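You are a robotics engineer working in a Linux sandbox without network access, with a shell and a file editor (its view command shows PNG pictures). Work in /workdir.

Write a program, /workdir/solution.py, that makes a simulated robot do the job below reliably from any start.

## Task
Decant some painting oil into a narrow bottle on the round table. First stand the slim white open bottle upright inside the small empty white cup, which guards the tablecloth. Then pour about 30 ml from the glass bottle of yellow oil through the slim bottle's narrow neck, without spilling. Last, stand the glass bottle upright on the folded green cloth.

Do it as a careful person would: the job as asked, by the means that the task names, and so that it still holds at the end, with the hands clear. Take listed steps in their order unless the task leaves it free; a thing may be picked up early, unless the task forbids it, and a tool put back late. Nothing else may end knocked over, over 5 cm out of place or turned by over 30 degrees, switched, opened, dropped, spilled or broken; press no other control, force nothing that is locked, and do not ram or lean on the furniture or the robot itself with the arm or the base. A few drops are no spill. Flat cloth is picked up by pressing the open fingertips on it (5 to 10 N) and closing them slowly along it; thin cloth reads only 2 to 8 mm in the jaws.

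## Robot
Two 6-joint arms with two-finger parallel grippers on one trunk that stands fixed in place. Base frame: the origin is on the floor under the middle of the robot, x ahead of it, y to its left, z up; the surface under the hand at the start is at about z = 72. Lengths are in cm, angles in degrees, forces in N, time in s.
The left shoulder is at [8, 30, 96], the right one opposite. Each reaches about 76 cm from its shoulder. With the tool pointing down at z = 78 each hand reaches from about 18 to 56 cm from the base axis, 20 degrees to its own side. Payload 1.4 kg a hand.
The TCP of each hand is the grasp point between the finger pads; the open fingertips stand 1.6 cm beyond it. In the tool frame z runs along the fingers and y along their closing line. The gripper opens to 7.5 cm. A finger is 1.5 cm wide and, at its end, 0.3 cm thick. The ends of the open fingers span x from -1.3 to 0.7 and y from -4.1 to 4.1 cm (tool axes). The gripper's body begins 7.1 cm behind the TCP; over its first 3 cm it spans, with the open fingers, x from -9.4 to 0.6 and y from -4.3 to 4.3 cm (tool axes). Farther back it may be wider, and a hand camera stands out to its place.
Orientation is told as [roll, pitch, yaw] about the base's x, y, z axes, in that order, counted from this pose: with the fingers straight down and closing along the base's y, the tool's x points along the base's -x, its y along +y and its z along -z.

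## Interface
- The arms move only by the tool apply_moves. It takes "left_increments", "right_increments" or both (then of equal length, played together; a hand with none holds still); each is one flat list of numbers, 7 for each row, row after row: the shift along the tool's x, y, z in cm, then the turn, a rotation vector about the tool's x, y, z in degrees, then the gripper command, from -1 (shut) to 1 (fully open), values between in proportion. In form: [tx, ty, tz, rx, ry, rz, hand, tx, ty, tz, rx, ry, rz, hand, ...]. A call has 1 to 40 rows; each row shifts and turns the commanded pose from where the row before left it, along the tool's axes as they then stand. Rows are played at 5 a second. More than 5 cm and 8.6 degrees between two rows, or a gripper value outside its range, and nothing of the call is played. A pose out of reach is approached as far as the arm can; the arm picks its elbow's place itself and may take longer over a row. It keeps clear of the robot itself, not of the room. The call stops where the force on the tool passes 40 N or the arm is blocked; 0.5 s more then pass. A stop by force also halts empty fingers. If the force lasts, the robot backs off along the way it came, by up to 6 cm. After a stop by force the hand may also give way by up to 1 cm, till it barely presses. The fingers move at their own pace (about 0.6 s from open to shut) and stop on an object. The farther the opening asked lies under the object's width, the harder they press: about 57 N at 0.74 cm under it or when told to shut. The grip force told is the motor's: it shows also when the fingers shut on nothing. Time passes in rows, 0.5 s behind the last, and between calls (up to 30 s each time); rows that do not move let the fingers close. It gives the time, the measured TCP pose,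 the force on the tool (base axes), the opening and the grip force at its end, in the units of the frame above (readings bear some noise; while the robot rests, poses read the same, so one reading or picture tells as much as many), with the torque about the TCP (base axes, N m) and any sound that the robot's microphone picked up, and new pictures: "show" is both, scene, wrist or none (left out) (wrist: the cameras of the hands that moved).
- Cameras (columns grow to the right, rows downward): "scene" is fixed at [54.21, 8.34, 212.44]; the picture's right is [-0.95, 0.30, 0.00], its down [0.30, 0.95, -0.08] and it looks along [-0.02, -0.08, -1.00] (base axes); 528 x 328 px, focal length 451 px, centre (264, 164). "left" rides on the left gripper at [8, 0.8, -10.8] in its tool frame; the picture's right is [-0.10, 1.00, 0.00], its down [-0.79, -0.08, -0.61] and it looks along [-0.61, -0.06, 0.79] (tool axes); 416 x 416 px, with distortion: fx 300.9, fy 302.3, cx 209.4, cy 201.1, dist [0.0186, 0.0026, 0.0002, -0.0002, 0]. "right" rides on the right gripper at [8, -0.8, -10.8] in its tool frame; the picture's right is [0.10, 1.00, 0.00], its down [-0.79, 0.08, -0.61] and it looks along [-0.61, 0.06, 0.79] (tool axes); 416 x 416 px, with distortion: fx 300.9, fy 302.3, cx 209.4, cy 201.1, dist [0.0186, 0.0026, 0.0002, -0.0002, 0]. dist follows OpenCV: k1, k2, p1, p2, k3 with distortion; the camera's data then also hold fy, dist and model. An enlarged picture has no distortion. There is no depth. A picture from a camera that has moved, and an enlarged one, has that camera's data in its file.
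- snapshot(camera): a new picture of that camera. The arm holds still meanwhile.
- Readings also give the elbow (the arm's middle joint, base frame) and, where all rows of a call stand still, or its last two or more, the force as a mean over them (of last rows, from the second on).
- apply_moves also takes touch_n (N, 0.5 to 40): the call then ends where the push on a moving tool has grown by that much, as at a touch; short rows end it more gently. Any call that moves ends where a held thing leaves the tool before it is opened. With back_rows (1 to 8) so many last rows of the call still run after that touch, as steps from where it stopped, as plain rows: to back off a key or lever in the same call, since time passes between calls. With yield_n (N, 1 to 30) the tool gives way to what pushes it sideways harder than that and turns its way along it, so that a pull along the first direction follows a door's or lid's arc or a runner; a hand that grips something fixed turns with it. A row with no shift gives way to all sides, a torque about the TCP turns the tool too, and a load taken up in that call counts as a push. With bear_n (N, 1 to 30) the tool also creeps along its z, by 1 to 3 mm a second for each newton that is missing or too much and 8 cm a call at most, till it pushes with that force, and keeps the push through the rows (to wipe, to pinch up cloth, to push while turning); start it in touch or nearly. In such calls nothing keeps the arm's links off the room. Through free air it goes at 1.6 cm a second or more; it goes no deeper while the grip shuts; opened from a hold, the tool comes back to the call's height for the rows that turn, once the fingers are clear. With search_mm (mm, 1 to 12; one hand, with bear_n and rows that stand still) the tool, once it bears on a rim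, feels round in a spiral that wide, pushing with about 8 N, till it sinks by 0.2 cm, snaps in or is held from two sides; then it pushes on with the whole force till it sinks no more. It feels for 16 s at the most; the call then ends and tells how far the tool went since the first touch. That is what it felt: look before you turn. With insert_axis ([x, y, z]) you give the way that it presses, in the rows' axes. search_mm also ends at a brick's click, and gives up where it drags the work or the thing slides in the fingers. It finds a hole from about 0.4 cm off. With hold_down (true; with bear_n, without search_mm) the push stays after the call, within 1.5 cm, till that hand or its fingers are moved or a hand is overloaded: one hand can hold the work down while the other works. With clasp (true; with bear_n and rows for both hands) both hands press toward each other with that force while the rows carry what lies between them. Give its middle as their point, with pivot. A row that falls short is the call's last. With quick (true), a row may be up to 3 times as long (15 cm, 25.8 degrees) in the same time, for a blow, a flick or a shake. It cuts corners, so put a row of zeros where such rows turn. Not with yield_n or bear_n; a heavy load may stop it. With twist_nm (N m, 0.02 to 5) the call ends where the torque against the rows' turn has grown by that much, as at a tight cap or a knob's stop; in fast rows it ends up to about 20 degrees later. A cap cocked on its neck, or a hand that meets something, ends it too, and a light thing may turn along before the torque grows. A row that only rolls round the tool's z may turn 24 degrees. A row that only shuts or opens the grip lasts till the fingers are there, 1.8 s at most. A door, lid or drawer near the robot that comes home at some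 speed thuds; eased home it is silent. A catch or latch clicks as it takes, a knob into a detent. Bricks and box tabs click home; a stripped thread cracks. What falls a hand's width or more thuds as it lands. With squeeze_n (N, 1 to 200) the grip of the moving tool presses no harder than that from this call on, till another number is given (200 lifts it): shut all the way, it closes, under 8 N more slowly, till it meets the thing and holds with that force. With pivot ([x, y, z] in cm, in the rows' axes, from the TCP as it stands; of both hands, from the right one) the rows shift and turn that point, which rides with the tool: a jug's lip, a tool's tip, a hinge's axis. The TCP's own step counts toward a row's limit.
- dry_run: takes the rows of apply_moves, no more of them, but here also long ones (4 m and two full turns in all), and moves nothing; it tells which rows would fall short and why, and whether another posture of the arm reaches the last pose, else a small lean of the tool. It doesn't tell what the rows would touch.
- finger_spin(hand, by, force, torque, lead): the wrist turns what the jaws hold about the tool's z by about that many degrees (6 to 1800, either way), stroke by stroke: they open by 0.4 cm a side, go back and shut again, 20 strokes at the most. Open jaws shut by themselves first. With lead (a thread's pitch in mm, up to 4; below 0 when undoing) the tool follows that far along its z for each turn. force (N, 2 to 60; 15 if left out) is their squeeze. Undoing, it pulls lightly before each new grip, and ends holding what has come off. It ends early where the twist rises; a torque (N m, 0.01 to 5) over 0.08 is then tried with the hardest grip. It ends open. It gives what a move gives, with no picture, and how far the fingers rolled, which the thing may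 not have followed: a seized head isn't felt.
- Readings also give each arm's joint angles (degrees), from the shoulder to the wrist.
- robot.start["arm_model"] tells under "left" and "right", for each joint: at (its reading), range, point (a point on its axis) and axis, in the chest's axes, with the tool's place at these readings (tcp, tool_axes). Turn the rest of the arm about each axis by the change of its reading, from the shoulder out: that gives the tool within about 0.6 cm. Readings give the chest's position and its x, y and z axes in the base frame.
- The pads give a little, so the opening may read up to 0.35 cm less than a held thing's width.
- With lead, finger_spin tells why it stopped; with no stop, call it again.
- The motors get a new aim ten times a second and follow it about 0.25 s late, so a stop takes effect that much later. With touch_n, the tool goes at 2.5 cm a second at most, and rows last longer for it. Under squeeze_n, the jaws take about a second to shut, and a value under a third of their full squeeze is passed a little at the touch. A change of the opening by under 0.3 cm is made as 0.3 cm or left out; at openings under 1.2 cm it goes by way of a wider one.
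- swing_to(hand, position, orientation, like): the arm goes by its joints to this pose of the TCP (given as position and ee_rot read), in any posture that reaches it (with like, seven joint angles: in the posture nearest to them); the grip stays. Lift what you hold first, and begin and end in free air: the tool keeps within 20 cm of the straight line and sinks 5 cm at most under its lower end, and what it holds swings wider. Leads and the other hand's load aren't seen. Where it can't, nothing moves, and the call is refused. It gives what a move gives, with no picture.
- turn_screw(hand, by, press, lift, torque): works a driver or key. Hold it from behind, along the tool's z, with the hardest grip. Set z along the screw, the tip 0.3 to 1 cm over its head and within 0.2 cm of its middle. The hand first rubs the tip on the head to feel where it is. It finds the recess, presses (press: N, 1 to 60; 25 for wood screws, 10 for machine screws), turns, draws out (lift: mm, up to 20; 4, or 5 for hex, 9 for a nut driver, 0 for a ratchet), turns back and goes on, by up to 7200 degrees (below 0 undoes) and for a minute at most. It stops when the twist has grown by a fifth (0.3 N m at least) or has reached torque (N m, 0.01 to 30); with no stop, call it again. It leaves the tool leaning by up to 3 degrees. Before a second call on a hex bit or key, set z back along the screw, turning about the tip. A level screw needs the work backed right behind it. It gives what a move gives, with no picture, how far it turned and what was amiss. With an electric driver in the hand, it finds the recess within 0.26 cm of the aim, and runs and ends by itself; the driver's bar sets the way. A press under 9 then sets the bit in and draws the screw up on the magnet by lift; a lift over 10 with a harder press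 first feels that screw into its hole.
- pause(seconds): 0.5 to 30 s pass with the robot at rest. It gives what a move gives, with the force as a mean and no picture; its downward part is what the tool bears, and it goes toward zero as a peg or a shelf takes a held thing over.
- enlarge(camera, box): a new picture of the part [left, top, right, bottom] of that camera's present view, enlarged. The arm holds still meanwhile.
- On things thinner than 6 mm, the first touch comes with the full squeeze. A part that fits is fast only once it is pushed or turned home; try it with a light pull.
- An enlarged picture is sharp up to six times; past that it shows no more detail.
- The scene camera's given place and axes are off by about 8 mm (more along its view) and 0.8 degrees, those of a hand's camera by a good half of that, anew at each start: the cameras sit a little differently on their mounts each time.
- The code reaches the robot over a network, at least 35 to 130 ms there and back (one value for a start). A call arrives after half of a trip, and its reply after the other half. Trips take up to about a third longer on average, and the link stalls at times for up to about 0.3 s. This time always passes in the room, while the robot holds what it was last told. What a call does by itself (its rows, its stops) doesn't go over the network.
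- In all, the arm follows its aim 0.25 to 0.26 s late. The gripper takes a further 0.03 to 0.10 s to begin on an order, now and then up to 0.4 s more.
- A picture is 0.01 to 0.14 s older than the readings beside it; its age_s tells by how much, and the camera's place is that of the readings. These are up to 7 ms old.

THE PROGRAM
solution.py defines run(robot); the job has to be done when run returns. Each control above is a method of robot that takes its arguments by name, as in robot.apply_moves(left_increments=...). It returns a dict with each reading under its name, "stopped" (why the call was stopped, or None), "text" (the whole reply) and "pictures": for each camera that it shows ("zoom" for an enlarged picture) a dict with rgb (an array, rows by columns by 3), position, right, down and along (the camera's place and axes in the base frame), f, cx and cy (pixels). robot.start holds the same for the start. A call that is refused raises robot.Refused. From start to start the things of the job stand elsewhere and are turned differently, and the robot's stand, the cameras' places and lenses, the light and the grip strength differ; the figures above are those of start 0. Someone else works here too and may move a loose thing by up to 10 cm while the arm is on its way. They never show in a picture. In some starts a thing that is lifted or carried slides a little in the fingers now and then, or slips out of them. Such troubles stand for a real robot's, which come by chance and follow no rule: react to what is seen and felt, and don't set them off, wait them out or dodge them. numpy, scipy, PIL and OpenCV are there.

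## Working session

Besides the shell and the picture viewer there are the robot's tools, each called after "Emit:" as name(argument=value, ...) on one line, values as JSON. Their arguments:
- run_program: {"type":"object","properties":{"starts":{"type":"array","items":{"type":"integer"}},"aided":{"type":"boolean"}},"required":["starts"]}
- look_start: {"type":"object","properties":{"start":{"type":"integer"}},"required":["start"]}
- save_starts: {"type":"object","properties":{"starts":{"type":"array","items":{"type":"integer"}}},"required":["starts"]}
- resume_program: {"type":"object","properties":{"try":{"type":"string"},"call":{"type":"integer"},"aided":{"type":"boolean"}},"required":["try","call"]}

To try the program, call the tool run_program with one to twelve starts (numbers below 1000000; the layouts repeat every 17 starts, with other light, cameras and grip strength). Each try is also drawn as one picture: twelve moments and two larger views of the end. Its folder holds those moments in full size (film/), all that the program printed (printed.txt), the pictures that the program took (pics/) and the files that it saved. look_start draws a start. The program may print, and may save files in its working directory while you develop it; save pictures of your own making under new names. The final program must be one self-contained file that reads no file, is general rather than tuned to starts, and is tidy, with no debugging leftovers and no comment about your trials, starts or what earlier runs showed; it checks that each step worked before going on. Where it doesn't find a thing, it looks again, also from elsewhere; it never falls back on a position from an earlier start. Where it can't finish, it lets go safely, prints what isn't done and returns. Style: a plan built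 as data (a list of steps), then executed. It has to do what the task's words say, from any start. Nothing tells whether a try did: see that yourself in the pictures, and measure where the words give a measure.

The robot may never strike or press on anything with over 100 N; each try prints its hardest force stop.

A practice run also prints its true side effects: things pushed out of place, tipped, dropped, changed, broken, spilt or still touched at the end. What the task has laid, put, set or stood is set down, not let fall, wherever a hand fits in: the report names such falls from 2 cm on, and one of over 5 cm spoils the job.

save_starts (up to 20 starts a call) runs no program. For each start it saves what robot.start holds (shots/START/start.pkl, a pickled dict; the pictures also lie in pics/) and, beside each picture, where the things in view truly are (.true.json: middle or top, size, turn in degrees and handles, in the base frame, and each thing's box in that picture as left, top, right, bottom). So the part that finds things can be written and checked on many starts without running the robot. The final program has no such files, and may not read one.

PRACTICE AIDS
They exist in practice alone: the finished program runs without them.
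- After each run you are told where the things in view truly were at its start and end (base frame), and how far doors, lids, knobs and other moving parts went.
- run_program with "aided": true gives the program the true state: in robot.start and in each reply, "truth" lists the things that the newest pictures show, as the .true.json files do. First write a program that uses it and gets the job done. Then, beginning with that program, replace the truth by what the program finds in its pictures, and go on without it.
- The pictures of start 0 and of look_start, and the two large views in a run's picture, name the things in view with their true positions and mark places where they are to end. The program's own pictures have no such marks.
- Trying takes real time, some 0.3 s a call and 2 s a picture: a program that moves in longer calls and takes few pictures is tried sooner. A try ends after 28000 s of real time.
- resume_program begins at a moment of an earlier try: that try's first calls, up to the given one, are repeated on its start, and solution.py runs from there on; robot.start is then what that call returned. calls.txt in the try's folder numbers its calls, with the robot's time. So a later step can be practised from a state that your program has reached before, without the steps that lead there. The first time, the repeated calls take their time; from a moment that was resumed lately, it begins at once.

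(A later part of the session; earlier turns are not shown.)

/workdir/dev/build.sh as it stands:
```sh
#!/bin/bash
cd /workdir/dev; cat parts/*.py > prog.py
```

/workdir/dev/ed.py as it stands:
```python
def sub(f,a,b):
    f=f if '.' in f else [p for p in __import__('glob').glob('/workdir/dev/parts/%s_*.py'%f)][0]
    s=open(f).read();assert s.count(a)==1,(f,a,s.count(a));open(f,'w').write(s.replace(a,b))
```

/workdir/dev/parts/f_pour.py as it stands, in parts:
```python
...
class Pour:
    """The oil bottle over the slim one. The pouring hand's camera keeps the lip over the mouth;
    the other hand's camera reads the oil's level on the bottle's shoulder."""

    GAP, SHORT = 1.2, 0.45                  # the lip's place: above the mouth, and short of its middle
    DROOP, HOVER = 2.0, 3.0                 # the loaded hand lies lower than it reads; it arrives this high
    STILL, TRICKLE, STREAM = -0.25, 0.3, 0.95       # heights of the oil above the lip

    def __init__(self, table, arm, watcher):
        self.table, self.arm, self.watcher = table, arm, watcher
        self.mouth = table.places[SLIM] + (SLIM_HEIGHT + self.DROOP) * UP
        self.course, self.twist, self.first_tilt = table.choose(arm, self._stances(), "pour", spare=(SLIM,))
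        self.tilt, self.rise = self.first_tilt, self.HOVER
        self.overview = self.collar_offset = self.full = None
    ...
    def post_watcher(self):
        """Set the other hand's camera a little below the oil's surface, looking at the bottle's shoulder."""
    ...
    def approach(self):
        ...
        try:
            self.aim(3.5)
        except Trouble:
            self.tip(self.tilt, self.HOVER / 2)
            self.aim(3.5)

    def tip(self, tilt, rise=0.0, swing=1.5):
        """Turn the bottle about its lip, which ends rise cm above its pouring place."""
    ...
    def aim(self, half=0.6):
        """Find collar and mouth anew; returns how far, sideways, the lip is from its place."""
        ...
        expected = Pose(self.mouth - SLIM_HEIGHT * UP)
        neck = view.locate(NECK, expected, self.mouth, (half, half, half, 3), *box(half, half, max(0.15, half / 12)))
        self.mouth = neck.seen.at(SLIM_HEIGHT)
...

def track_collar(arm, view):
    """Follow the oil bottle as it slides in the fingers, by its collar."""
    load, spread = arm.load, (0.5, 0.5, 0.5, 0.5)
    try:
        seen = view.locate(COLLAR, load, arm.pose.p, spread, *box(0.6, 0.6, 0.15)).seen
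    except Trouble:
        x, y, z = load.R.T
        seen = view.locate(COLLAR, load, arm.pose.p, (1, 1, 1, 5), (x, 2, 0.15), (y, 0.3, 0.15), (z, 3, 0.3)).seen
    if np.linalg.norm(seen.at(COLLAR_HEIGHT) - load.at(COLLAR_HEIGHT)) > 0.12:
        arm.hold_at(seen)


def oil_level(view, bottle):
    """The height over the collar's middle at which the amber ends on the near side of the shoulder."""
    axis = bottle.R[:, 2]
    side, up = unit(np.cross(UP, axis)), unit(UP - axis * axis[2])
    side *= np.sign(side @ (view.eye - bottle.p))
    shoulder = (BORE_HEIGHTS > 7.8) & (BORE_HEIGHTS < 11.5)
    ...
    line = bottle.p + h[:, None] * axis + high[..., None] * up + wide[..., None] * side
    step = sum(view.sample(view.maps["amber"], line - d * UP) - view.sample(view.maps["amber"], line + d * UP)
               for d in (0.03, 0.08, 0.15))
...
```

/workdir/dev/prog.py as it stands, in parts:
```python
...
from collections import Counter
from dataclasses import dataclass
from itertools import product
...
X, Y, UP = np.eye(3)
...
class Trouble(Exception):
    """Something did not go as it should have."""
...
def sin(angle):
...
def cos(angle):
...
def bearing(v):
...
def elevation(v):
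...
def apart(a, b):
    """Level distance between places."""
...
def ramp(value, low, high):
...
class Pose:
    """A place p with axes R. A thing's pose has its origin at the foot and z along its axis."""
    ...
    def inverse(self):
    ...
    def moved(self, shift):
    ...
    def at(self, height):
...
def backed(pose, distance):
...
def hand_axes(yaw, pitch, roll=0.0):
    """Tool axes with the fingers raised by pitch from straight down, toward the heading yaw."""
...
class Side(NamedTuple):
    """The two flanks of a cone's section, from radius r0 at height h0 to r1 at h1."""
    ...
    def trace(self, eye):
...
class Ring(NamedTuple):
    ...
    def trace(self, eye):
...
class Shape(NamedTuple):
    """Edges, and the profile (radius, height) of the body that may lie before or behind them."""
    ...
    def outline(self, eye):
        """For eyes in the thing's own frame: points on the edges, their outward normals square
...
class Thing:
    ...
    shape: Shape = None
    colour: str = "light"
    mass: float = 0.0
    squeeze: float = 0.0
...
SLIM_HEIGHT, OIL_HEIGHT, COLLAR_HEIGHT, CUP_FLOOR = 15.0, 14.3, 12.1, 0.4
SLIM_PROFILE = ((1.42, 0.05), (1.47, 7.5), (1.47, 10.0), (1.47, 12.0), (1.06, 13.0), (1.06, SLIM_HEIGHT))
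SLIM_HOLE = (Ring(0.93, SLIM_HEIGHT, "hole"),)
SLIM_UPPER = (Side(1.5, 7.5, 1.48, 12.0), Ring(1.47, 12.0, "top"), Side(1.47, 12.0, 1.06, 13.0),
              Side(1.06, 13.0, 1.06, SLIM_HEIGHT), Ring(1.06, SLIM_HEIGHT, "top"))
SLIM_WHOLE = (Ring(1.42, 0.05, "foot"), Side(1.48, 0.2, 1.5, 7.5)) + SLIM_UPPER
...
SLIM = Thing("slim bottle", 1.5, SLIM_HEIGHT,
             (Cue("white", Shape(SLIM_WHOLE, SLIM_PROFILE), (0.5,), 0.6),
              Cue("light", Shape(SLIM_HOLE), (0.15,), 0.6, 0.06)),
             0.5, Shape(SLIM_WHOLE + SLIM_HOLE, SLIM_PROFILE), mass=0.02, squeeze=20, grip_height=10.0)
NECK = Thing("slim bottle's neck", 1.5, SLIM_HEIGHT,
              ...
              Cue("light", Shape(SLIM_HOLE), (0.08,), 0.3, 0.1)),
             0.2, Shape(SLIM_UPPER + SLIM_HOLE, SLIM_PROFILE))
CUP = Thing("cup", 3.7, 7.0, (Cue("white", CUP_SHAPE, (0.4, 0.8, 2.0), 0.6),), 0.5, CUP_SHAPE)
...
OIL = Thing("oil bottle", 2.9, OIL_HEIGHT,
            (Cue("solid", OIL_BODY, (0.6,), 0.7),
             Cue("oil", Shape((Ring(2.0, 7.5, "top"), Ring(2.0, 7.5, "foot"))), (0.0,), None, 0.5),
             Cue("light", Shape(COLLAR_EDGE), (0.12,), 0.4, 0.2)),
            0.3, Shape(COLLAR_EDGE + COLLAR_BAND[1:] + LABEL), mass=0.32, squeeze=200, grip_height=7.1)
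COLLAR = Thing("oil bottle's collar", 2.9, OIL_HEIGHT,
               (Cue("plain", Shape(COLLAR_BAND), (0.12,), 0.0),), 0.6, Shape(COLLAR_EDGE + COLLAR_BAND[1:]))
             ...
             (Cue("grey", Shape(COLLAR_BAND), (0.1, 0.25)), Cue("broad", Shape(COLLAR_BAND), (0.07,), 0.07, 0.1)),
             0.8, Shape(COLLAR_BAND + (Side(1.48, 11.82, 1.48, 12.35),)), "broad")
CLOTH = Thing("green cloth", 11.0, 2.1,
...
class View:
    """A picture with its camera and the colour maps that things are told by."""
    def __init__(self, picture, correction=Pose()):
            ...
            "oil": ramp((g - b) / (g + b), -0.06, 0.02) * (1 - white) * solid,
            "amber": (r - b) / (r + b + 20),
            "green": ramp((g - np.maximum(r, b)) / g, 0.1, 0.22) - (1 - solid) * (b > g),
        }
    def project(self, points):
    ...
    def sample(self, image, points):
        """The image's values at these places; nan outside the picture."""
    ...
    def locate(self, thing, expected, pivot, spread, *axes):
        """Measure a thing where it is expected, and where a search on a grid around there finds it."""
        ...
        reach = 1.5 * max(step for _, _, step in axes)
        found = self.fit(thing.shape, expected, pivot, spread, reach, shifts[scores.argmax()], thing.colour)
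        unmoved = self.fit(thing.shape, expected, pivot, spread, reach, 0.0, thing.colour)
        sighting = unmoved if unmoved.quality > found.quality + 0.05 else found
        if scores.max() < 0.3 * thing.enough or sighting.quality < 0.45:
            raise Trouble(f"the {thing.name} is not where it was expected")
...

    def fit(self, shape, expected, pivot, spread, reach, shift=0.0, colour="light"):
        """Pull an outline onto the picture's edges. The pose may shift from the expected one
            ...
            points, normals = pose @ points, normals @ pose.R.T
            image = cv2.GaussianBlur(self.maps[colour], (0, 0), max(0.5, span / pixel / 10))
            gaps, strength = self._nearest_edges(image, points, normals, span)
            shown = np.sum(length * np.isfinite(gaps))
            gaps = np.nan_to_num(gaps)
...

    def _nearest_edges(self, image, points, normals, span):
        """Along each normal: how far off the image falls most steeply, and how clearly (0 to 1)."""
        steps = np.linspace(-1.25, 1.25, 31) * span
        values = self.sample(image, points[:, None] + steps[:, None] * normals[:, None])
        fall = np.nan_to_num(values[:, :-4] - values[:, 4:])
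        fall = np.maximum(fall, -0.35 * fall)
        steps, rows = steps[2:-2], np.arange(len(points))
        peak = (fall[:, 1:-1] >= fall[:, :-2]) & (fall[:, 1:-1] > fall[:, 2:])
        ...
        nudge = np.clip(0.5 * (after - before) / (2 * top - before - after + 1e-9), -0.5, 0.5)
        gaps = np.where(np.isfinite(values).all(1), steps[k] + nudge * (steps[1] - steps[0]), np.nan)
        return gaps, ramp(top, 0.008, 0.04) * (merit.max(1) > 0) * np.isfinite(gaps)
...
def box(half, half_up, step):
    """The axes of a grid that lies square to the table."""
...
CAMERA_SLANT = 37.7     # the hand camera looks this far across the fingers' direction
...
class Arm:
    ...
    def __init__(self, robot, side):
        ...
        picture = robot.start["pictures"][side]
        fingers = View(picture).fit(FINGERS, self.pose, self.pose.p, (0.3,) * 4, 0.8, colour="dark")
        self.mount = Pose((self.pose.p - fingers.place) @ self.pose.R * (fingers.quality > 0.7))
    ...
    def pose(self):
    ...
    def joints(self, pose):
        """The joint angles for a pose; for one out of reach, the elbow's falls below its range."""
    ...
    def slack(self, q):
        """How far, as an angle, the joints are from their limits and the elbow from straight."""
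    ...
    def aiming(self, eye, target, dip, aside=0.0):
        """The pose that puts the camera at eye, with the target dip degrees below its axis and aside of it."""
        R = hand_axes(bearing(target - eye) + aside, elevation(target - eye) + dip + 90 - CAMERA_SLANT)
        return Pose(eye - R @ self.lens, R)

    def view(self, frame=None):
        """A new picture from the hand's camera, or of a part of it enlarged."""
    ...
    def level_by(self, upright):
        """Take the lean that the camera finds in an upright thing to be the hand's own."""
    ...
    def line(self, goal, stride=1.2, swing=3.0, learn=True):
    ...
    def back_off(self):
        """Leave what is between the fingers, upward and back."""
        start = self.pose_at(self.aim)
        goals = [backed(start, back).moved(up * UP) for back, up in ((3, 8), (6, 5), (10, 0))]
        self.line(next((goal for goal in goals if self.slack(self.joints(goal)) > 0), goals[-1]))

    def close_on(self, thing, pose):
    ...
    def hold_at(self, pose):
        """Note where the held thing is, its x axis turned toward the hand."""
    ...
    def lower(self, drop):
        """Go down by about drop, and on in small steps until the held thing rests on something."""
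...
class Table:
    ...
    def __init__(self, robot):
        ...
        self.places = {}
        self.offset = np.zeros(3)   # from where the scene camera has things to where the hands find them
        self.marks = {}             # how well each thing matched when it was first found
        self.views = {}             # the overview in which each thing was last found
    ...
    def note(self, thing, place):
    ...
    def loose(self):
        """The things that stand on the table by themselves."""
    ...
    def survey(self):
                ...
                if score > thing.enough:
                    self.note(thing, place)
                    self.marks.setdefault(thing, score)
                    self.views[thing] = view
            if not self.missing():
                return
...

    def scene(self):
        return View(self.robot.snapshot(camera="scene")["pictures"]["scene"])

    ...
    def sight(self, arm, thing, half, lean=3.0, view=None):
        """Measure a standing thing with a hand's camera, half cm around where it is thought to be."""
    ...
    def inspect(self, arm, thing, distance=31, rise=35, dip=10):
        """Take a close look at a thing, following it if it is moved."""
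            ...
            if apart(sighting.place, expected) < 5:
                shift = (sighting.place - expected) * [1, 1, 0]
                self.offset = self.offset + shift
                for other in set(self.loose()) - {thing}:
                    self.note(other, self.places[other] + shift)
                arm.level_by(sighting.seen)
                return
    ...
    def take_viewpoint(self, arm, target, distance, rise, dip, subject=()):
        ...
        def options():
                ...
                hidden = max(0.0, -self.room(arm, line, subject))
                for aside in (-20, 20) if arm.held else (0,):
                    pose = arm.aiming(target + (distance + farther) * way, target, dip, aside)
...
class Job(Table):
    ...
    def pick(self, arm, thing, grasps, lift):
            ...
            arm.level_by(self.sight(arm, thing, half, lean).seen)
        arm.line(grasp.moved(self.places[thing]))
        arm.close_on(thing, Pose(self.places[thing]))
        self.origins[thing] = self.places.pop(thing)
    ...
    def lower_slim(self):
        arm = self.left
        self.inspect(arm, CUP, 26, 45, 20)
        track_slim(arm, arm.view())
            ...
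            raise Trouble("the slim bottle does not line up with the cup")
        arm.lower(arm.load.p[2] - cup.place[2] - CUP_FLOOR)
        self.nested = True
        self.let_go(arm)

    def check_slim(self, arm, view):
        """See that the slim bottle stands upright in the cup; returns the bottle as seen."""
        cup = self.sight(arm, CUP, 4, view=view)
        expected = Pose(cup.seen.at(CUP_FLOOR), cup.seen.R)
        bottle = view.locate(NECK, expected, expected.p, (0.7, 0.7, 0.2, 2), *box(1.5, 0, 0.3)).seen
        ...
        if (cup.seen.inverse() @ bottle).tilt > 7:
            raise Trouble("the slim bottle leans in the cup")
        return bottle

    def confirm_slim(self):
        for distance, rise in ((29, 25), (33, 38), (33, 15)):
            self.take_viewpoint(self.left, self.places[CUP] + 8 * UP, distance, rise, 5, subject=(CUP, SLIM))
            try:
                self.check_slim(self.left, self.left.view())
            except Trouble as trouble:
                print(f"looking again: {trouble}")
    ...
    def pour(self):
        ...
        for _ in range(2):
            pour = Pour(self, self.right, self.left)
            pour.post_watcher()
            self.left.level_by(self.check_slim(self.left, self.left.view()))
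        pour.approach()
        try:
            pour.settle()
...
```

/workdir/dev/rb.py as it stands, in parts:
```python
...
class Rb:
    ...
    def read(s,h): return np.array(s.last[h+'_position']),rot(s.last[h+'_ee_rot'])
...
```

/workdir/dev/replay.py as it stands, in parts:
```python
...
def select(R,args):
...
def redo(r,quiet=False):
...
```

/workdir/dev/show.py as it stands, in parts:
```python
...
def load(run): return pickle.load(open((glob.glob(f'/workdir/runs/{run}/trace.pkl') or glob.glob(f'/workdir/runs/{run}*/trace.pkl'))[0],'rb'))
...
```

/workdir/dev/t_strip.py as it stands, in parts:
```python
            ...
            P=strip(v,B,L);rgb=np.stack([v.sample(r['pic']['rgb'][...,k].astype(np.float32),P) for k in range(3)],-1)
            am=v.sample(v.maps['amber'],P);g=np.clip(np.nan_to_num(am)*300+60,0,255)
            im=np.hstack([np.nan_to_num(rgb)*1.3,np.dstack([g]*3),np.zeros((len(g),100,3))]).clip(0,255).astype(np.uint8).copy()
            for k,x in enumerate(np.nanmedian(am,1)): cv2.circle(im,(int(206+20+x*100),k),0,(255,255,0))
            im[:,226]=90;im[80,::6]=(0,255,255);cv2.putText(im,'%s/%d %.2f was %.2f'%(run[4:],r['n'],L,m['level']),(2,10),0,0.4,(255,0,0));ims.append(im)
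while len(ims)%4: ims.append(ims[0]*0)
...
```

```bash
cd /workdir/dev; python - <<'E'
from ed import sub
s=open('parts/f_pour.py').read()
a=s.index('    step = sum(view.sample(view.maps["amber"]')
s=s[:a]+'''    lines = line + np.array([-0.03, 0, 0.03])[:, None, None, None] * (h - h.mean())[:, None] * UP
    amber = ramp(view.maps["amber"], 0, 0.3)
    step = np.nan_to_num(view.sample(amber, lines - 0.05 * UP) - view.sample(amber, lines + 0.05 * UP))
    scores = np.mean(np.tanh(2 * step) * (wide > 0.3), -1).max(0)
    if scores.max() < 0.2:
        raise Trouble("the oil's surface is not to be seen")
    return levels[scores.argmax()]
'''
open('parts/f_pour.py','w').write(s)
E
./build.sh; grep GAUGE ../runs/025_start109/trace.txt | awk '{printf "%s ",$1}'; python t_strip.py 025/109=61:101 | head
```

```text
61 64 65 66 67 71 74 77 80 83 86 89 92 95 98 101 104 107 108 109 
```

View /workdir/dev/m.png

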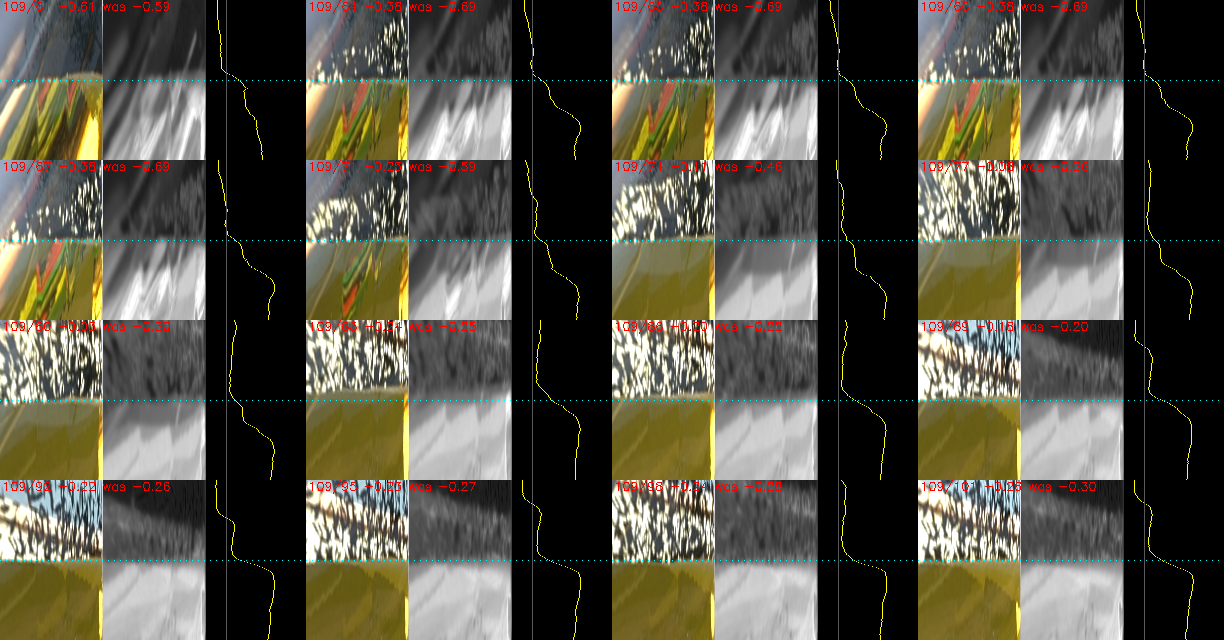

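```bash
cd /workdir/dev; grep -n "" ../runs/025_start112/trace.txt | awk '/pour 30/,/setback/' | cut -c1-190 | head -24;  for s in 105 118; do grep "watch \|survey\|CLOTH\|see OIL" ../runs/025_start$s/trace.txt | cut -c1-200 | awk 'NR==1||NR>3' | grep -v "see OIL.*lean \[ *-\?0\.[0-4] *-\?0\.[0-4]" | tail -12; grep -A3 "stand the oil" ../runs/025_start$s/trace.txt | tail -2 | cut -c1-170; done
```

```text
86:67 t193 ## pour 30 ml into the slim bottle
87:68 t193 watch 0.60 0.84 cup [59.2 15.4]e[1.9 2.1] gree [ 60.3 -21. ]e[1.9 1.2]
88:69 t199 l 22 at [56.2 30.7 87.1] err [ 0.12  0.11 -0.14] dq [ 0.   0.5 -0.7  0.3  0.3  0.1] sl 18 op 7.48
89:70 t199   see CUP sc 0.83 q 0.87 (0.87 0.18) d [ 1.62  2.45 -0.43] lean [ 5.  -1.8  0. ] true-place [ 0.33 -0.36 -0.72]
90:70 t199   see NECK sc 0.41 q 0.67 (0.67 0.16) d [0.54 0.35 0.06] lean [-0.1 -0.2 -0. ] 
91:71 t203 l 6 at [58.1 33.  86.9] err [-0.04 -0.06  0.2 ] dq [ 0.  -0.2 -0.1  0.3 -0.3  0.1] sl 13 op 7.48
92:72 t203   see CUP sc 0.81 q 0.85 (0.85 0.85) d [-0.04  0.02  0.36] lean [ 1.1 -0.  -0. ] true-place [ 0.37 -0.39 -1.08]
93:72 t203   see NECK sc 0.42 q 0.67 (0.67 0.13) d [ 0.5   0.3  -0.05] lean [-0.3  0.3  0. ] 
94:72 t203 STANCE 150 5 64 watch [-5.81 28.68 -0.64]
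95:75 t219 r 62 at [67.3 14.5 91.3] err [-0.23 -0.05 -0.74] dq [ 0.1 -0.   0.4  1.  -0.1  0. ] sl 4 op 5.71 T [67.1 14.2 91.5] 61
96:76 t219   inhand true-own [ 0.41 -0.18  0.17] tilt 61 own 63
97:76 t219   see COLLAR sc 0.55 q 0.80 (0.80 0.83) d [ 0.13 -0.04 -0.  ] lean [ 0.  0. -0.] 
98:76 t219   see NECK sc 0.11 q 0.33 (0.33 0.21) d [ 3.   -0.48 -3.05] lean [-1.1 -0.2  0. ] 
99:77 t223 r 4 at [67.3 14.8 90.5] err [-0.12  0.15 -0.11] dq [ 0.1  0.2 -0.6  0.8  0.4 -0.1] sl 4 op 5.71 T [67.2 14.3 90.6] 61
100:78 t223   inhand true-own [ 0.49 -0.19  0.12] tilt 61 own 64
101:78 t223   see COLLAR sc 0.61 q 0.80 (0.80 0.80) d [-0.02 -0.08  0.01] lean [ 0.  0. -0.] 
102:78 t223   see NECK sc 0.18 q 0.22 (0.22 0.22) d [ 4.61 -4.35  2.57] lean [ 0.1 -0.1  0. ] 
103:78 t223 ## setback: the slim bottle's neck is not where it was expected
127:88 t260 ## not done: free the hands after a setback; pour 30 ml into the slim bottle; stand the oil bottle on the cloth; take the hands clear
69 t169   see OIL sc 0.54 q 0.85 (0.85 0.85) d [ 0.4  -0.15  0.72] lean [-1.   0.7 -0. ] true-place [-0.38  0.02 -0.08]
71 t171   see OIL sc 0.66 q 0.79 (0.79 0.79) d [ 0.06  0.07 -0.04] lean [-0.5  0.1 -0. ] true-place [-0.44 -0.04 -0.04]
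73 t174   see OIL sc 0.50 q 0.98 (0.98 0.98) d [ 0.09  0.05 -0.15] lean [-0.  0. -0.] true-place [-0.53 -0.09  0.11]
78 t180 watch 0.69 0.62 cup [55.3  4.2]e[3.  1.2] gree [ 47.4 -24. ]e[3.5 0.8]
82 t190 STANCE 170 10 52 watch [-12.38  24.4   -0.99]
95 t232 watch 0.69 0.88 cup [58.3  5.5]e[-0.  -0.1] gree [ 47.4 -23.5]e[3.5 0.3]
99 t240 STANCE 170 10 52 watch [-11.92  24.65  -0.24]
113 t290 watch 0.70 0.88 cup [58.3  5.4]e[0. 0.] gree [ 47.4 -23.5]e[3.5 0.3]
116 t296 STANCE 170 10 52 watch [-12.11  24.65  -0.44]
179 t362 watch 0.66 0.36 cup [58.2  5.4]e[ 0.1 -0. ] gree [ 47.4 -23.5]e[3.5 0.3]
182 t376 CLOTH changed 0 green 206 true [  4.   -0.2 -15.6]
191 t388 CLOTH changed 0 green 196 true [ 3.7 -0.2 -8.2]
181 t376 r 50 at [ 47.5 -22.8  88.6] err [-0.07 -0.    0.11] dq [ 0.  -0.1 -0.3  0.8 -0.1 -0.2] sl 15 op 5.61 T [ 46.9 -23.   88.6] 1
182 t376 CLOTH changed 0 green 206 true [  4.   -0.2 -15.6]
1 t0 survey 0.70 0.80 0.80 0.88 oil  [48.5  5.5]e[ 0.5 -2. ] cup [64.  16.5]e[ 0.5 -2.2] slim [59.5  8. ]e[ 0.7 -1.9] gree [ 54.  -14.5]e[ 0.6 -2.2]
32 t80 watch 0.70 0.53 0.88 oil  [48.4  3.4]e[0.6 0.1] cup [64.1 13.7]e[0.4 0.6] gree [ 53.9 -16.6]e[ 0.7 -0.1]
33 t80   see OIL sc 0.50 q 0.84 (0.84 0.13) d [-0.47  1.74 -0.1 ] lean [1.8 0.7 0. ] true-place [ 1.04 -1.69  0.1 ]
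35 t91   see OIL sc 0.57 q 0.83 (0.83 0.15) d [ 1.62 -1.36  1.52] lean [ 4.2 -1.1 -0. ] true-place [-0.58 -0.33 -1.43]
39 t95   see OIL sc 0.54 q 0.90 (0.90 0.42) d [0.07 0.25 0.05] lean [-0.1  0.   0. ] true-place [-0.73 -0.39 -1.72]
44 t102 watch 0.52 0.49 cup [63.6 15.4]e[ 0.9 -1.1] gree [ 53.5 -14.8]e[ 1.1 -1.9]
48 t113 STANCE 145 5 64 watch [-8.64 27.87 -1.63]
120 t185 watch 0.47 0.88 cup [64.1 14.5]e[ 0.4 -0.2] gree [ 53.5 -14.8]e[ 1.1 -1.9]
123 t196 CLOTH changed 0 green 165 true [  1.9  -2.7 -14. ]
128 t202 CLOTH changed 0 green 153 true [ 1.8 -2.8 -8.2]
131 t207   see OIL sc 0.70 q 0.87 (0.87 0.86) d [-0.15 -0.26 -0.01] lean [-0.5  0.3 -0. ] true-place [-0.7   0.15 -1.57]
122 t196 r 35 at [ 52.6 -14.   88.7] err [-0.02  0.05  0.41] dq [ 0.1 -1.1  1.  -1.2 -0.2  0.3] sl 15 op 5.72 T [ 52.7 -14.   87.1] 1
123 t196 CLOTH changed 0 green 165 true [  1.9  -2.7 -14. ]
```

```bash
cd /workdir/dev; cat > t_z.py <<'E'
import glob,re,sys
import numpy as np
np.set_printoptions(suppress=True,precision=2,linewidth=200)
def nums(s): return [float(x) for x in re.findall(r'-?\d+\.?\d*',s)]
for f in sorted(glob.glob('/workdir/runs/0[2-9]*/trace.txt')):
    L=open(f).read().split('\n');e=None;A=[];c=None
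    for l in L:
        if 'see OIL' in l and 'true-place' in l and not A: e=nums(l[l.index('true-place'):])
        if 'see CUP' in l and 'true-place' in l and not A: c=nums(l[l.index('true-place'):])
        if 'AIM' in l: A.append(nums(l[l.index('mouth'):])[:3])
        if 'stand the slim' in l: pass
    T=[l for l in L if ' l ' in l and ' T [' in l]
    if A: t=nums(T[-1][T[-1].index(' T ['):])[:2] if T else [np.nan]*2;print(f.split('/')[-2],'own-true at pick',-np.array(e),'mouth own-true first',np.array(A[0])-[*t,87.4],'last',np.array(A[-1])-[*t,87.4],'watcher',-np.array(c))
E
python t_z.py; grep "see OIL\|watch\|GRIP" ../runs/025_start105/trace.txt | sed -n '3,14p' | cut -c1-190
```

```text
020_start0 own-true at pick [0.   0.29 0.23] mouth own-true first [ nan  nan 0.41] last [ nan  nan 0.19] watcher [-0.17 -0.2   0.27]
020_start4 own-true at pick [ 0.39 -0.2   0.5 ] mouth own-true first [ nan  nan 0.86] last [nan nan 0.5] watcher [0.12 0.32 0.17]
023_start17 own-true at pick [-0.01  0.41  0.03] mouth own-true first [0.32 0.31 0.29] last [0.49 0.29 0.07] watcher [-0.07  0.01  0.27]
024_start17 own-true at pick [-0.08  0.44  0.08] mouth own-true first [0.16 0.33 0.28] last [0.26 0.39 0.08] watcher [-0.05 -0.01  0.2 ]
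025_start105 own-true at pick [ 0.53  0.09 -0.11] mouth own-true first [ 0.73 -0.36 -0.07] last [ 0.86 -0.21 -0.62] watcher [0.03 0.12 0.52]
025_start109 own-true at pick [-0.29  0.39  0.53] mouth own-true first [-0.32  0.23  1.92] last [-0.5   0.14  1.77] watcher [-0.03 -0.27  0.42]
025_start110 own-true at pick [0.14 0.02 0.66] mouth own-true first [ 0.01 -0.31  1.74] last [-0.24 -0.26  1.6 ] watcher [-0.24 -0.1  -0.12]
025_start118 own-true at pick [0.73 0.39 1.72] mouth own-true first [ 0.26 -0.07  2.38] last [0.   0.2  2.14] watcher [-0.35  0.18  0.83]
15 t43 watch 0.66 0.80 0.90 oil  [61.9 -6.3]e[1.2 0.1] cup [56.9  5.2]e[1.4 0.2] gree [ 48.9 -23.3]e[2.  0.1]
36 t87 watch 0.38 0.69 0.45 oil  [63.1 -5.9]e[ 0.  -0.3] cup [57.9  5.3]e[0.4 0.1] gree [ 50.1 -22.9]e[ 0.8 -0.3]
37 t87   see OIL sc 0.53 q 0.80 (0.80 0.17) d [-0.16 -1.17 -0.66] lean [ 0.6  1.  -0. ] true-place [0.2  0.84 0.66]
40 t99   see OIL sc 0.47 q 0.80 (0.80 0.28) d [0.84 0.75 0.55] lean [ 0.3  4.  -0. ] true-place [-0.64  0.09  0.11]
42 t108 watch 0.13 0.68 0.45 oil  [63.7 -6.3]e[-0.6  0.1] cup [57.8  4.2]e[0.5 1.2] gree [ 49.9 -24. ]e[1.  0.8]
43 t108   see OIL sc 0.61 q 0.64 (0.64 0.42) d [-1.85 -0.08  0.48] lean [-1.1  2.3  0. ] true-place [ 1.2   0.18 -0.37]
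45 t113   see OIL sc 0.51 q 0.84 (0.84 0.84) d [ 1.8   0.46 -1.08] lean [ 0.9 -0.1 -0. ] true-place [-0.59 -0.28  0.71]
47 t116   see OIL sc 0.22 q 0.68 (0.68 0.67) d [ 0.01 -0.24  0.16] lean [-0.  -0.2 -0. ] true-place [-0.61 -0.05  0.55]
49 t118   see OIL sc 0.23 q 0.77 (0.35 0.77) d [ 0.01 -0.02  0.1 ] lean [-0.1  0.2 -0. ] true-place [-0.62 -0.02  0.45]
51 t122 GRIP 5.71 [-0.04  0.04  7.21] bend [-1.57 -2.51 -3.77]
66 t159 watch 0.48 0.69 0.19 oil  [51.8 -8.1]e[-0.6 -0. ] cup [55.9  4.1]e[2.4 1.3] gree [ 48.1 -24.1]e[2.8 0.9]
67 t159   see OIL sc 0.73 q 0.83 (0.69 0.83) d [-0.61  0.09 -0.1 ] lean [ 1.1 -0.4  0. ] true-place [ 0.02 -0.13  0.64]
```

```bash
cd /workdir/dev; cat > t_col2.py <<'E'
import glob
from show import *
np.set_printoptions(suppress=True,precision=2,linewidth=200)
rows=[]
for f in sorted(glob.glob('/workdir/runs/02[045]*/trace.pkl')):
    o=[]
    for r in pickle.load(open(f,'rb')):
        for m in r['marks']:
            if m.get('thing')=='COLLAR':
                v=View(r['pic'],Pose(*r['corr']));E=Pose(*m['expected']);S=Pose(*m['seen']);d=(S.at(12.1)-E.at(12.1))@E.R
                q=lambda P:v.fit(COLLAR.shape,P,m['pivot'],(0.001,)*4,0.1).quality
                if np.linalg.norm(d)>0.12: o.append('%d d%s new %.2f old %.2f'%(r['n'],d,q(S),q(E)))
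                else: rows.append([q(S),q(E)]+[q(S.moved(S.R@x)) for x in ([0.2,0,0],[0,0,0.2],[0,0,-0.2],[0,0,0.4],[0,0,-0.4],[0,0,0.8])])
    print(f.split('/')[-2],*o,sep='\n   ')
rows=np.array(rows);print(len(rows));print(np.percentile(rows,[0,10,50,90,100],axis=0));print(np.percentile(rows[:,:1]-rows,[0,10,50,90,100],axis=0))
E
python t_col2.py
```

```text
020_start0
   58 d[-0.03  0.11 -0.06] new 0.91 old 0.52
020_start4
   57 d[ 0.27  0.02 -0.21] new 0.95 old 0.42
   111 d[ 0.04 -0.05 -0.33] new 0.97 old 0.54
024_start17
   60 d[ 0.05 -0.03 -0.15] new 0.77 old 0.57
   119 d[0.08 0.07 0.18] new 0.97 old 0.70
025_start105
   85 d[0.01 0.12 0.01] new 0.92 old 0.48
   147 d[ 0.07  0.13 -0.04] new 0.87 old 0.40
   153 d[-0.08 -0.11  0.03] new 0.88 old 0.48
   171 d[ 0.    0.05 -0.13] new 0.86 old 0.87
   183 d[ 0.02 -0.1   0.17] new 0.98 old 0.65
025_start109
   60 d[-0.01  0.13  0.03] new 0.92 old 0.42
025_start110
   58 d[ 0.11 -0.08 -0.06] new 0.94 old 0.44
025_start111
025_start112
   67 d[0.01 0.25 0.01] new 0.98 old 0.37
   76 d[-0.02  0.07 -0.12] new 0.82 old 0.73
025_start118
   43 d[-0.07  0.76  0.01] new 0.96 old 0.20
   52 d[ 0.02  0.11 -0.13] new 0.84 old 0.39
   58 d[-0.07 -0.07  0.1 ] new 0.83 old 0.48
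   65 d[ 0.11  0.03 -0.16] new 0.82 old 0.56
   71 d[-0.09 -0.06  0.18] new 0.81 old 0.38
   74 d[ 0.04  0.07 -0.1 ] new 0.82 old 0.54
   93 d[ 0.01 -0.37  0.42] new 0.61 old 0.41
   95 d[ 0.02  0.37 -0.48] new 0.70 old 0.46
   109 d[-0.08  0.02  0.13] new 0.77 old 0.37
113
[[0.72 0.3  0.14 0.61 0.53 0.46 0.37 0.33]
 [0.78 0.55 0.19 0.72 0.71 0.52 0.42 0.39]
 [0.87 0.82 0.26 0.8  0.77 0.6  0.54 0.5 ]
 [0.96 0.9  0.35 0.84 0.82 0.68 0.62 0.59]
 [1.   0.97 0.44 0.88 0.86 0.73 0.7  0.66]]
[[ 0.   -0.05  0.38 -0.06 -0.04  0.09  0.16  0.18]
 [ 0.   -0.02  0.48 -0.    0.02  0.18  0.24  0.24]
 [ 0.    0.04  0.59  0.08  0.11  0.27  0.35  0.37]
 [ 0.    0.34  0.73  0.16  0.19  0.37  0.44  0.49]
 [ 0.    0.59  0.83  0.23  0.25  0.42  0.57  0.61]]
```

```bash
cd /workdir/dev; python - <<'E'
from ed import sub
# edges in several colour maps
sub('b','''    colour: str = "light"
''','''    colours: tuple = ("light",)
''')
sub('b','''             0.5, Shape(SLIM_WHOLE + SLIM_HOLE, SLIM_PROFILE), mass=0.02, squeeze=20, grip_height=10.0)''',
'''             0.5, Shape(SLIM_WHOLE + SLIM_HOLE, SLIM_PROFILE), ("light", "warm"),
             mass=0.02, squeeze=20, grip_height=10.0)''')
sub('b','''             0.2, Shape(SLIM_UPPER + SLIM_HOLE, SLIM_PROFILE))''','''             0.2, Shape(SLIM_UPPER + SLIM_HOLE, SLIM_PROFILE), ("light", "warm"))''')
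sub('b','''(Side(1.48, 11.82, 1.48, 12.35),)), "broad")''','''(Side(1.48, 11.82, 1.48, 12.35),)), ("broad",))''')
sub('c','''            "amber": (r - b) / (r + b + 20),
''','''            "warm": 0.5 * (r - b) / (r + b + 20),
''')
sub('f','ramp(view.maps["amber"], 0, 0.3)','ramp(view.maps["warm"], 0, 0.14)')
sub('c','''shifts[scores.argmax()], thing.colour)''','''shifts[scores.argmax()], thing.colours)''')
sub('c','''0.0, thing.colour)''','''0.0, thing.colours)''')
sub('c','''        if scores.max() < 0.3 * thing.enough or sighting.quality < 0.45:''','''        if sighting.quality < (0.45 if scores.max() > 0.3 * thing.enough else 0.8):''')
sub('c','''shift=0.0, colour="light"):''','''shift=0.0, colours=("light",)):''')
sub('c','''            image = cv2.GaussianBlur(self.maps[colour], (0, 0), max(0.5, span / pixel / 10))
            gaps, strength = self._nearest_edges(image, points, normals, span)
''','''            images = [cv2.GaussianBlur(self.maps[colour], (0, 0), max(0.5, span / pixel / 10)) for colour in colours]
            gaps, strength = self._nearest_edges(images, points, normals, span)
''')
sub('c','''    def _nearest_edges(self, image, points, normals, span):
        """Along each normal: how far off the image falls most steeply, and how clearly (0 to 1)."""
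        steps = np.linspace(-1.25, 1.25, 31) * span
        values = self.sample(image, points[:, None] + steps[:, None] * normals[:, None])
        fall = np.nan_to_num(values[:, :-4] - values[:, 4:])
        fall = np.maximum(fall, -0.35 * fall)
''','''    def _nearest_edges(self, images, points, normals, span):
        """Along each normal: how far off one of the images falls most steeply, and how clearly (0 to 1)."""
        steps = np.linspace(-1.25, 1.25, 31) * span
        values = np.array([self.sample(image, points[:, None] + steps[:, None] * normals[:, None]) for image in images])
        fall = np.nan_to_num(values[..., :-4] - values[..., 4:])
        fall = np.maximum(fall, -0.35 * fall).max(0)
''')
sub('c','np.isfinite(values).all(1), steps[k]','np.isfinite(values[0]).all(1), steps[k]')
sub('d','colour="dark")','colours=("dark",))')
# aiming
sub('d','''        R = hand_axes(bearing(target - eye) + aside, elevation(target - eye) + dip + 90 - CAMERA_SLANT)
''','''        way = target - eye
        swerve = math.degrees(math.asin(min(0.9, max(-0.9, sin(aside) / cos(elevation(way))))))
        slope = elevation([apart(target, eye) * cos(swerve), 0, way[2]])
        R = hand_axes(bearing(way) + swerve, slope + dip + 90 - CAMERA_SLANT)
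''')
sub('e','for aside in (-20, 20) if arm.held else (0,):','for aside in (-21, 21) if arm.held else (0,):')
sub('g','self.inspect(arm, CUP, 26, 45, 20)','self.inspect(arm, CUP, 28, 38, 10)')
# back off
sub('d','''        goals = [backed(start, back).moved(up * UP) for back, up in ((3, 8), (6, 5), (10, 0))]
        self.line(next((goal for goal in goals if self.slack(self.joints(goal)) > 0), goals[-1]))
''','''        for back, up in ((3, 8), (6, 5), (10, 0), (0, 8), (3, 3), (5, 0)):
            goal = backed(start, back).moved(up * UP)
            if self.slack(self.joints(goal)) > 0:
                self.line(goal)
                return
''')
sub('d','"""Leave what is between the fingers, upward and back."""','"""Leave what is between the fingers, upward and back as far as the arm can."""')
# offset
sub('e','''        self.offset = np.zeros(3)   # from where the scene camera has things to where the hands find them
''','''        self.spots = {}             # where the scene camera last had each thing
        self.misses = []            # from such spots to where a hand found the thing
        self.offset = np.zeros(3)   # the middle one of these
''')
sub('e','''                    self.note(thing, place)
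                    self.marks.setdefault(thing, score)
                    self.views[thing] = view
''','''                    self._spot(thing, place, view)
                    self.marks.setdefault(thing, score)
''')
sub('e','''                self.note(thing, place)
                self.views[thing] = view
''','''                self._spot(thing, place, view)
''')
sub('e','''    def scene(self):
''','''    def anchor(self, thing):
        """A hand has measured this thing from close by: learn from it how far the scene camera is off."""
        miss, before = (self.places[thing] - self.spots[thing]) * [1, 1, 0], self.offset
        if np.linalg.norm(miss) < 4.5:
            self.misses.append(miss)
            self.offset = np.median(self.misses, 0)
            for other in set(self.loose()) - {thing}:
                self.note(other, self.places[other] + self.offset - before)

    def _spot(self, thing, place, view):
        self.note(thing, place)
        self.spots[thing], self.views[thing] = place - self.offset, view

    def scene(self):
''')
sub('e','''                shift = (sighting.place - expected) * [1, 1, 0]
                self.offset = self.offset + shift
                for other in set(self.loose()) - {thing}:
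                    self.note(other, self.places[other] + shift)
''','')
sub('g','''        arm.line(grasp.moved(self.places[thing]))
''','''        self.anchor(thing)
        arm.line(grasp.moved(self.places[thing]))
''')
sub('g','''        arm.lower(arm.load.p[2] - cup.place[2] - CUP_FLOOR)
''','''        self.anchor(CUP)
        arm.lower(arm.load.p[2] - cup.place[2] - CUP_FLOOR)
''')
# watcher sights the cup only
sub('g','''        """See that the slim bottle stands upright in the cup; returns the bottle as seen."""
        cup = self.sight(arm, CUP, 4, view=view)
''','''        """See that the slim bottle stands upright in the cup."""
        view = arm.view()
        cup = self.sight(arm, CUP, 4, view=view)
''')
sub('g','def check_slim(self, arm, view):','def check_slim(self, arm):')
sub('g','''leans in the cup")
        return bottle
''','''leans in the cup")
''')
sub('g','self.check_slim(self.left, self.left.view())\n            except','self.check_slim(self.left)\n            except')
sub('g','for distance, rise in ((29, 25), (33, 38), (33, 15)):','for distance, rise in ((29, 28), (33, 40), (33, 18)):')
sub('g','''            pour = Pour(self, self.right, self.left)
            pour.post_watcher()
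            self.left.level_by(self.check_slim(self.left, self.left.view()))
''','''            pour = Pour(self, self.right, self.left)
            pour.post_watcher()
            self.left.level_by(self.sight(self.left, CUP, 4).seen)
        pour = Pour(self, self.right, self.left)
''')
sub('f','''        self.mouth = table.places[SLIM] + (SLIM_HEIGHT + self.DROOP) * UP
''','''        height = table.origins[OIL][2] + CUP_FLOOR + SLIM_HEIGHT + self.DROOP
        self.mouth = np.array([*table.places[SLIM][:2], height])
''')
sub('f','DROOP, HOVER = 2.0, 3.0 ','DROOP, HOVER = 0.7, 2.6 ')
sub('f','''            self.aim(3.5)
        except Trouble:
            self.tip(self.tilt, self.HOVER / 2)
            self.aim(3.5)''','''            self.aim(2.4)
        except Trouble:
            self.tip(self.tilt, self.HOVER / 2)
            self.aim(3.0)''')
sub('f','max(0.15, half / 12)','max(0.15, half / 14)')
s=open('parts/f_pour.py').read()
a,b=s.index('def track_collar'),s.index('def oil_level')
s=s[:a]+'''def track_collar(arm, view):
    """Follow the oil bottle as it slides in the fingers, by its collar."""
    load = arm.load
    x, y, z = load.R.T
    for spread, axes in (((0.5, 0.5, 0.5, 0.5), box(0.6, 0.6, 0.15)),
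                         ((1, 1, 1, 5), ((x, 2, 0.15), (y, 1, 0.15), (z, 3, 0.3)))):
        with suppress(Trouble):
            seen, _, quality = view.locate(COLLAR, load, arm.pose.p, spread, *axes)
            slide = np.linalg.norm(seen.at(COLLAR_HEIGHT) - load.at(COLLAR_HEIGHT))
            if slide < 0.3 or quality > 0.7:
                if slide > 0.12:
                    arm.hold_at(seen)
                return
    raise Trouble("the oil bottle's collar is not clear to see")


'''+s[b:]
open('parts/f_pour.py','w').write(s)
sub('a','from dataclasses','from contextlib import suppress\nfrom dataclasses')
E
./build.sh; sed -i "s/v.maps\['amber'\],P)/v.maps['warm'],P)*2/" t_strip.py
cat > t_replay.py <<'E'
"""t_replay.py GLOB THINGS: rerun the recorded locates; quality and shift against the record."""
import glob,sys
from show import *
np.set_printoptions(suppress=True,precision=2,linewidth=200)
S={}
for f in sorted(glob.glob('/workdir/runs/%s*/trace.pkl'%sys.argv[1])):
    for r in pickle.load(open(f,'rb')):
        for m in r['marks']:
            if m.get('thing') in sys.argv[2:]:
                v=View(r['pic'],Pose(*r['corr']));E=Pose(*m['expected']);th=getattr(prog,m['thing']);tag='%s/%d %s'%(f.split('/')[-2],r['n'],m['thing'])
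                try: s=v.locate(th,E,m['pivot'],m['spread'],*m['axes'])
                except Trouble: print(tag,'FAIL was %.2f'%m['q']);continue
                d=s.seen.at(th.height)-Pose(*m['seen']).at(th.height);S.setdefault(m['thing'],[]).append([m['q'],s.quality,*d])
                if np.linalg.norm(d)>0.2 or s.quality<0.62: print(tag,'q %.2f was %.2f'%(s.quality,m['q']),d)
for k,a in S.items(): print(k,len(a),'median',np.median(a,0),'min',np.min(a,0))
E
python t_replay.py '02[045]' SLIM NECK
```

```text
020_start0/51 NECK q 0.58 was 0.58 [0. 0. 0.]
020_start4/8 SLIM q 0.59 was 0.55 [ 0.01 -0.02 -0.  ]
025_start110/6 SLIM q 0.57 was 0.57 [-0. -0.  0.]
025_start110/8 SLIM q 0.62 was 0.62 [ 0. -0.  0.]
025_start110/10 SLIM q 0.47 was 0.46 [-0.  0.  0.]
025_start110/12 SLIM q 0.48 was 0.48 [-0.  0. -0.]
025_start111/51 NECK FAIL was 0.41
025_start111/59 NECK FAIL was 0.39
025_start111/65 NECK FAIL was 0.25
025_start111/70 NECK FAIL was 0.24
025_start111/75 NECK FAIL was 0.34
025_start112/4 SLIM q 0.46 was 0.46 [0. 0. 0.]
025_start112/76 NECK FAIL was 0.33
025_start112/78 NECK FAIL was 0.22
025_start118/86 NECK q 0.56 was 0.55 [ 0.4   0.04 -0.01]
025_start118/112 NECK q 0.83 was 0.76 [0.02 0.   0.3 ]
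SLIM 38 median [0.76 0.76 0.   0.   0.  ] min [ 0.46  0.46 -0.03 -0.02 -0.04]
NECK 137 median [0.82 0.82 0.   0.   0.  ] min [ 0.55  0.56 -0.02 -0.   -0.02]
```

```bash
cd /workdir/dev; cat > zoom.py <<'E'
"""zoom.py RUN/START=n ...: crops round the last located thing, enlarged."""
import sys
from replay import *
ims=[]
for a in sys.argv[1:]:
    run,ns=a.lstrip('r').split('=');R=load(run.replace('/','_start'))
    for r in select(R,ns.split(',')):
        if a[0]=='r': redo(r)
        m=[m for m in r['marks'] if 'thing' in m][-1];v=View(r['pic'],Pose(*r['corr']));th=getattr(prog,m['thing']);S=Pose(*m['seen'])
        p,n,l=(x[0] for x in th.shape.outline((S.inverse()@v.eye)[None]));uv=v.project(S@p[l>0]);uv=uv[((uv>0)&(uv<416)).all(1)]
        c=(uv.min(0)+uv.max(0))/2;h=np.ptp(uv[:,1])/2+12;k=300/h;M=np.array([[k,0,155-k*c[0]],[0,k,300-k*c[1]]])
        im=cv2.warpAffine(np.asarray(r['pic']['rgb'],np.uint8),M,(310,600),flags=cv2.INTER_CUBIC)
        for q in uv@M[:,:2].T+M[:,2]: cv2.circle(im,tuple(int(x) for x in q),1,(255,0,0),-1)
        cv2.putText(im,'%s/%d %.2f'%(run[4:],r['n'],m['q']),(2,14),0,0.5,(0,255,0));ims.append(im)
cv2.imwrite('m.png',np.hstack(ims)[...,::-1])
E
python zoom.py 025/110=10 025/112=4 025/111=51 020/4=8
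```

```text
(no output)
```

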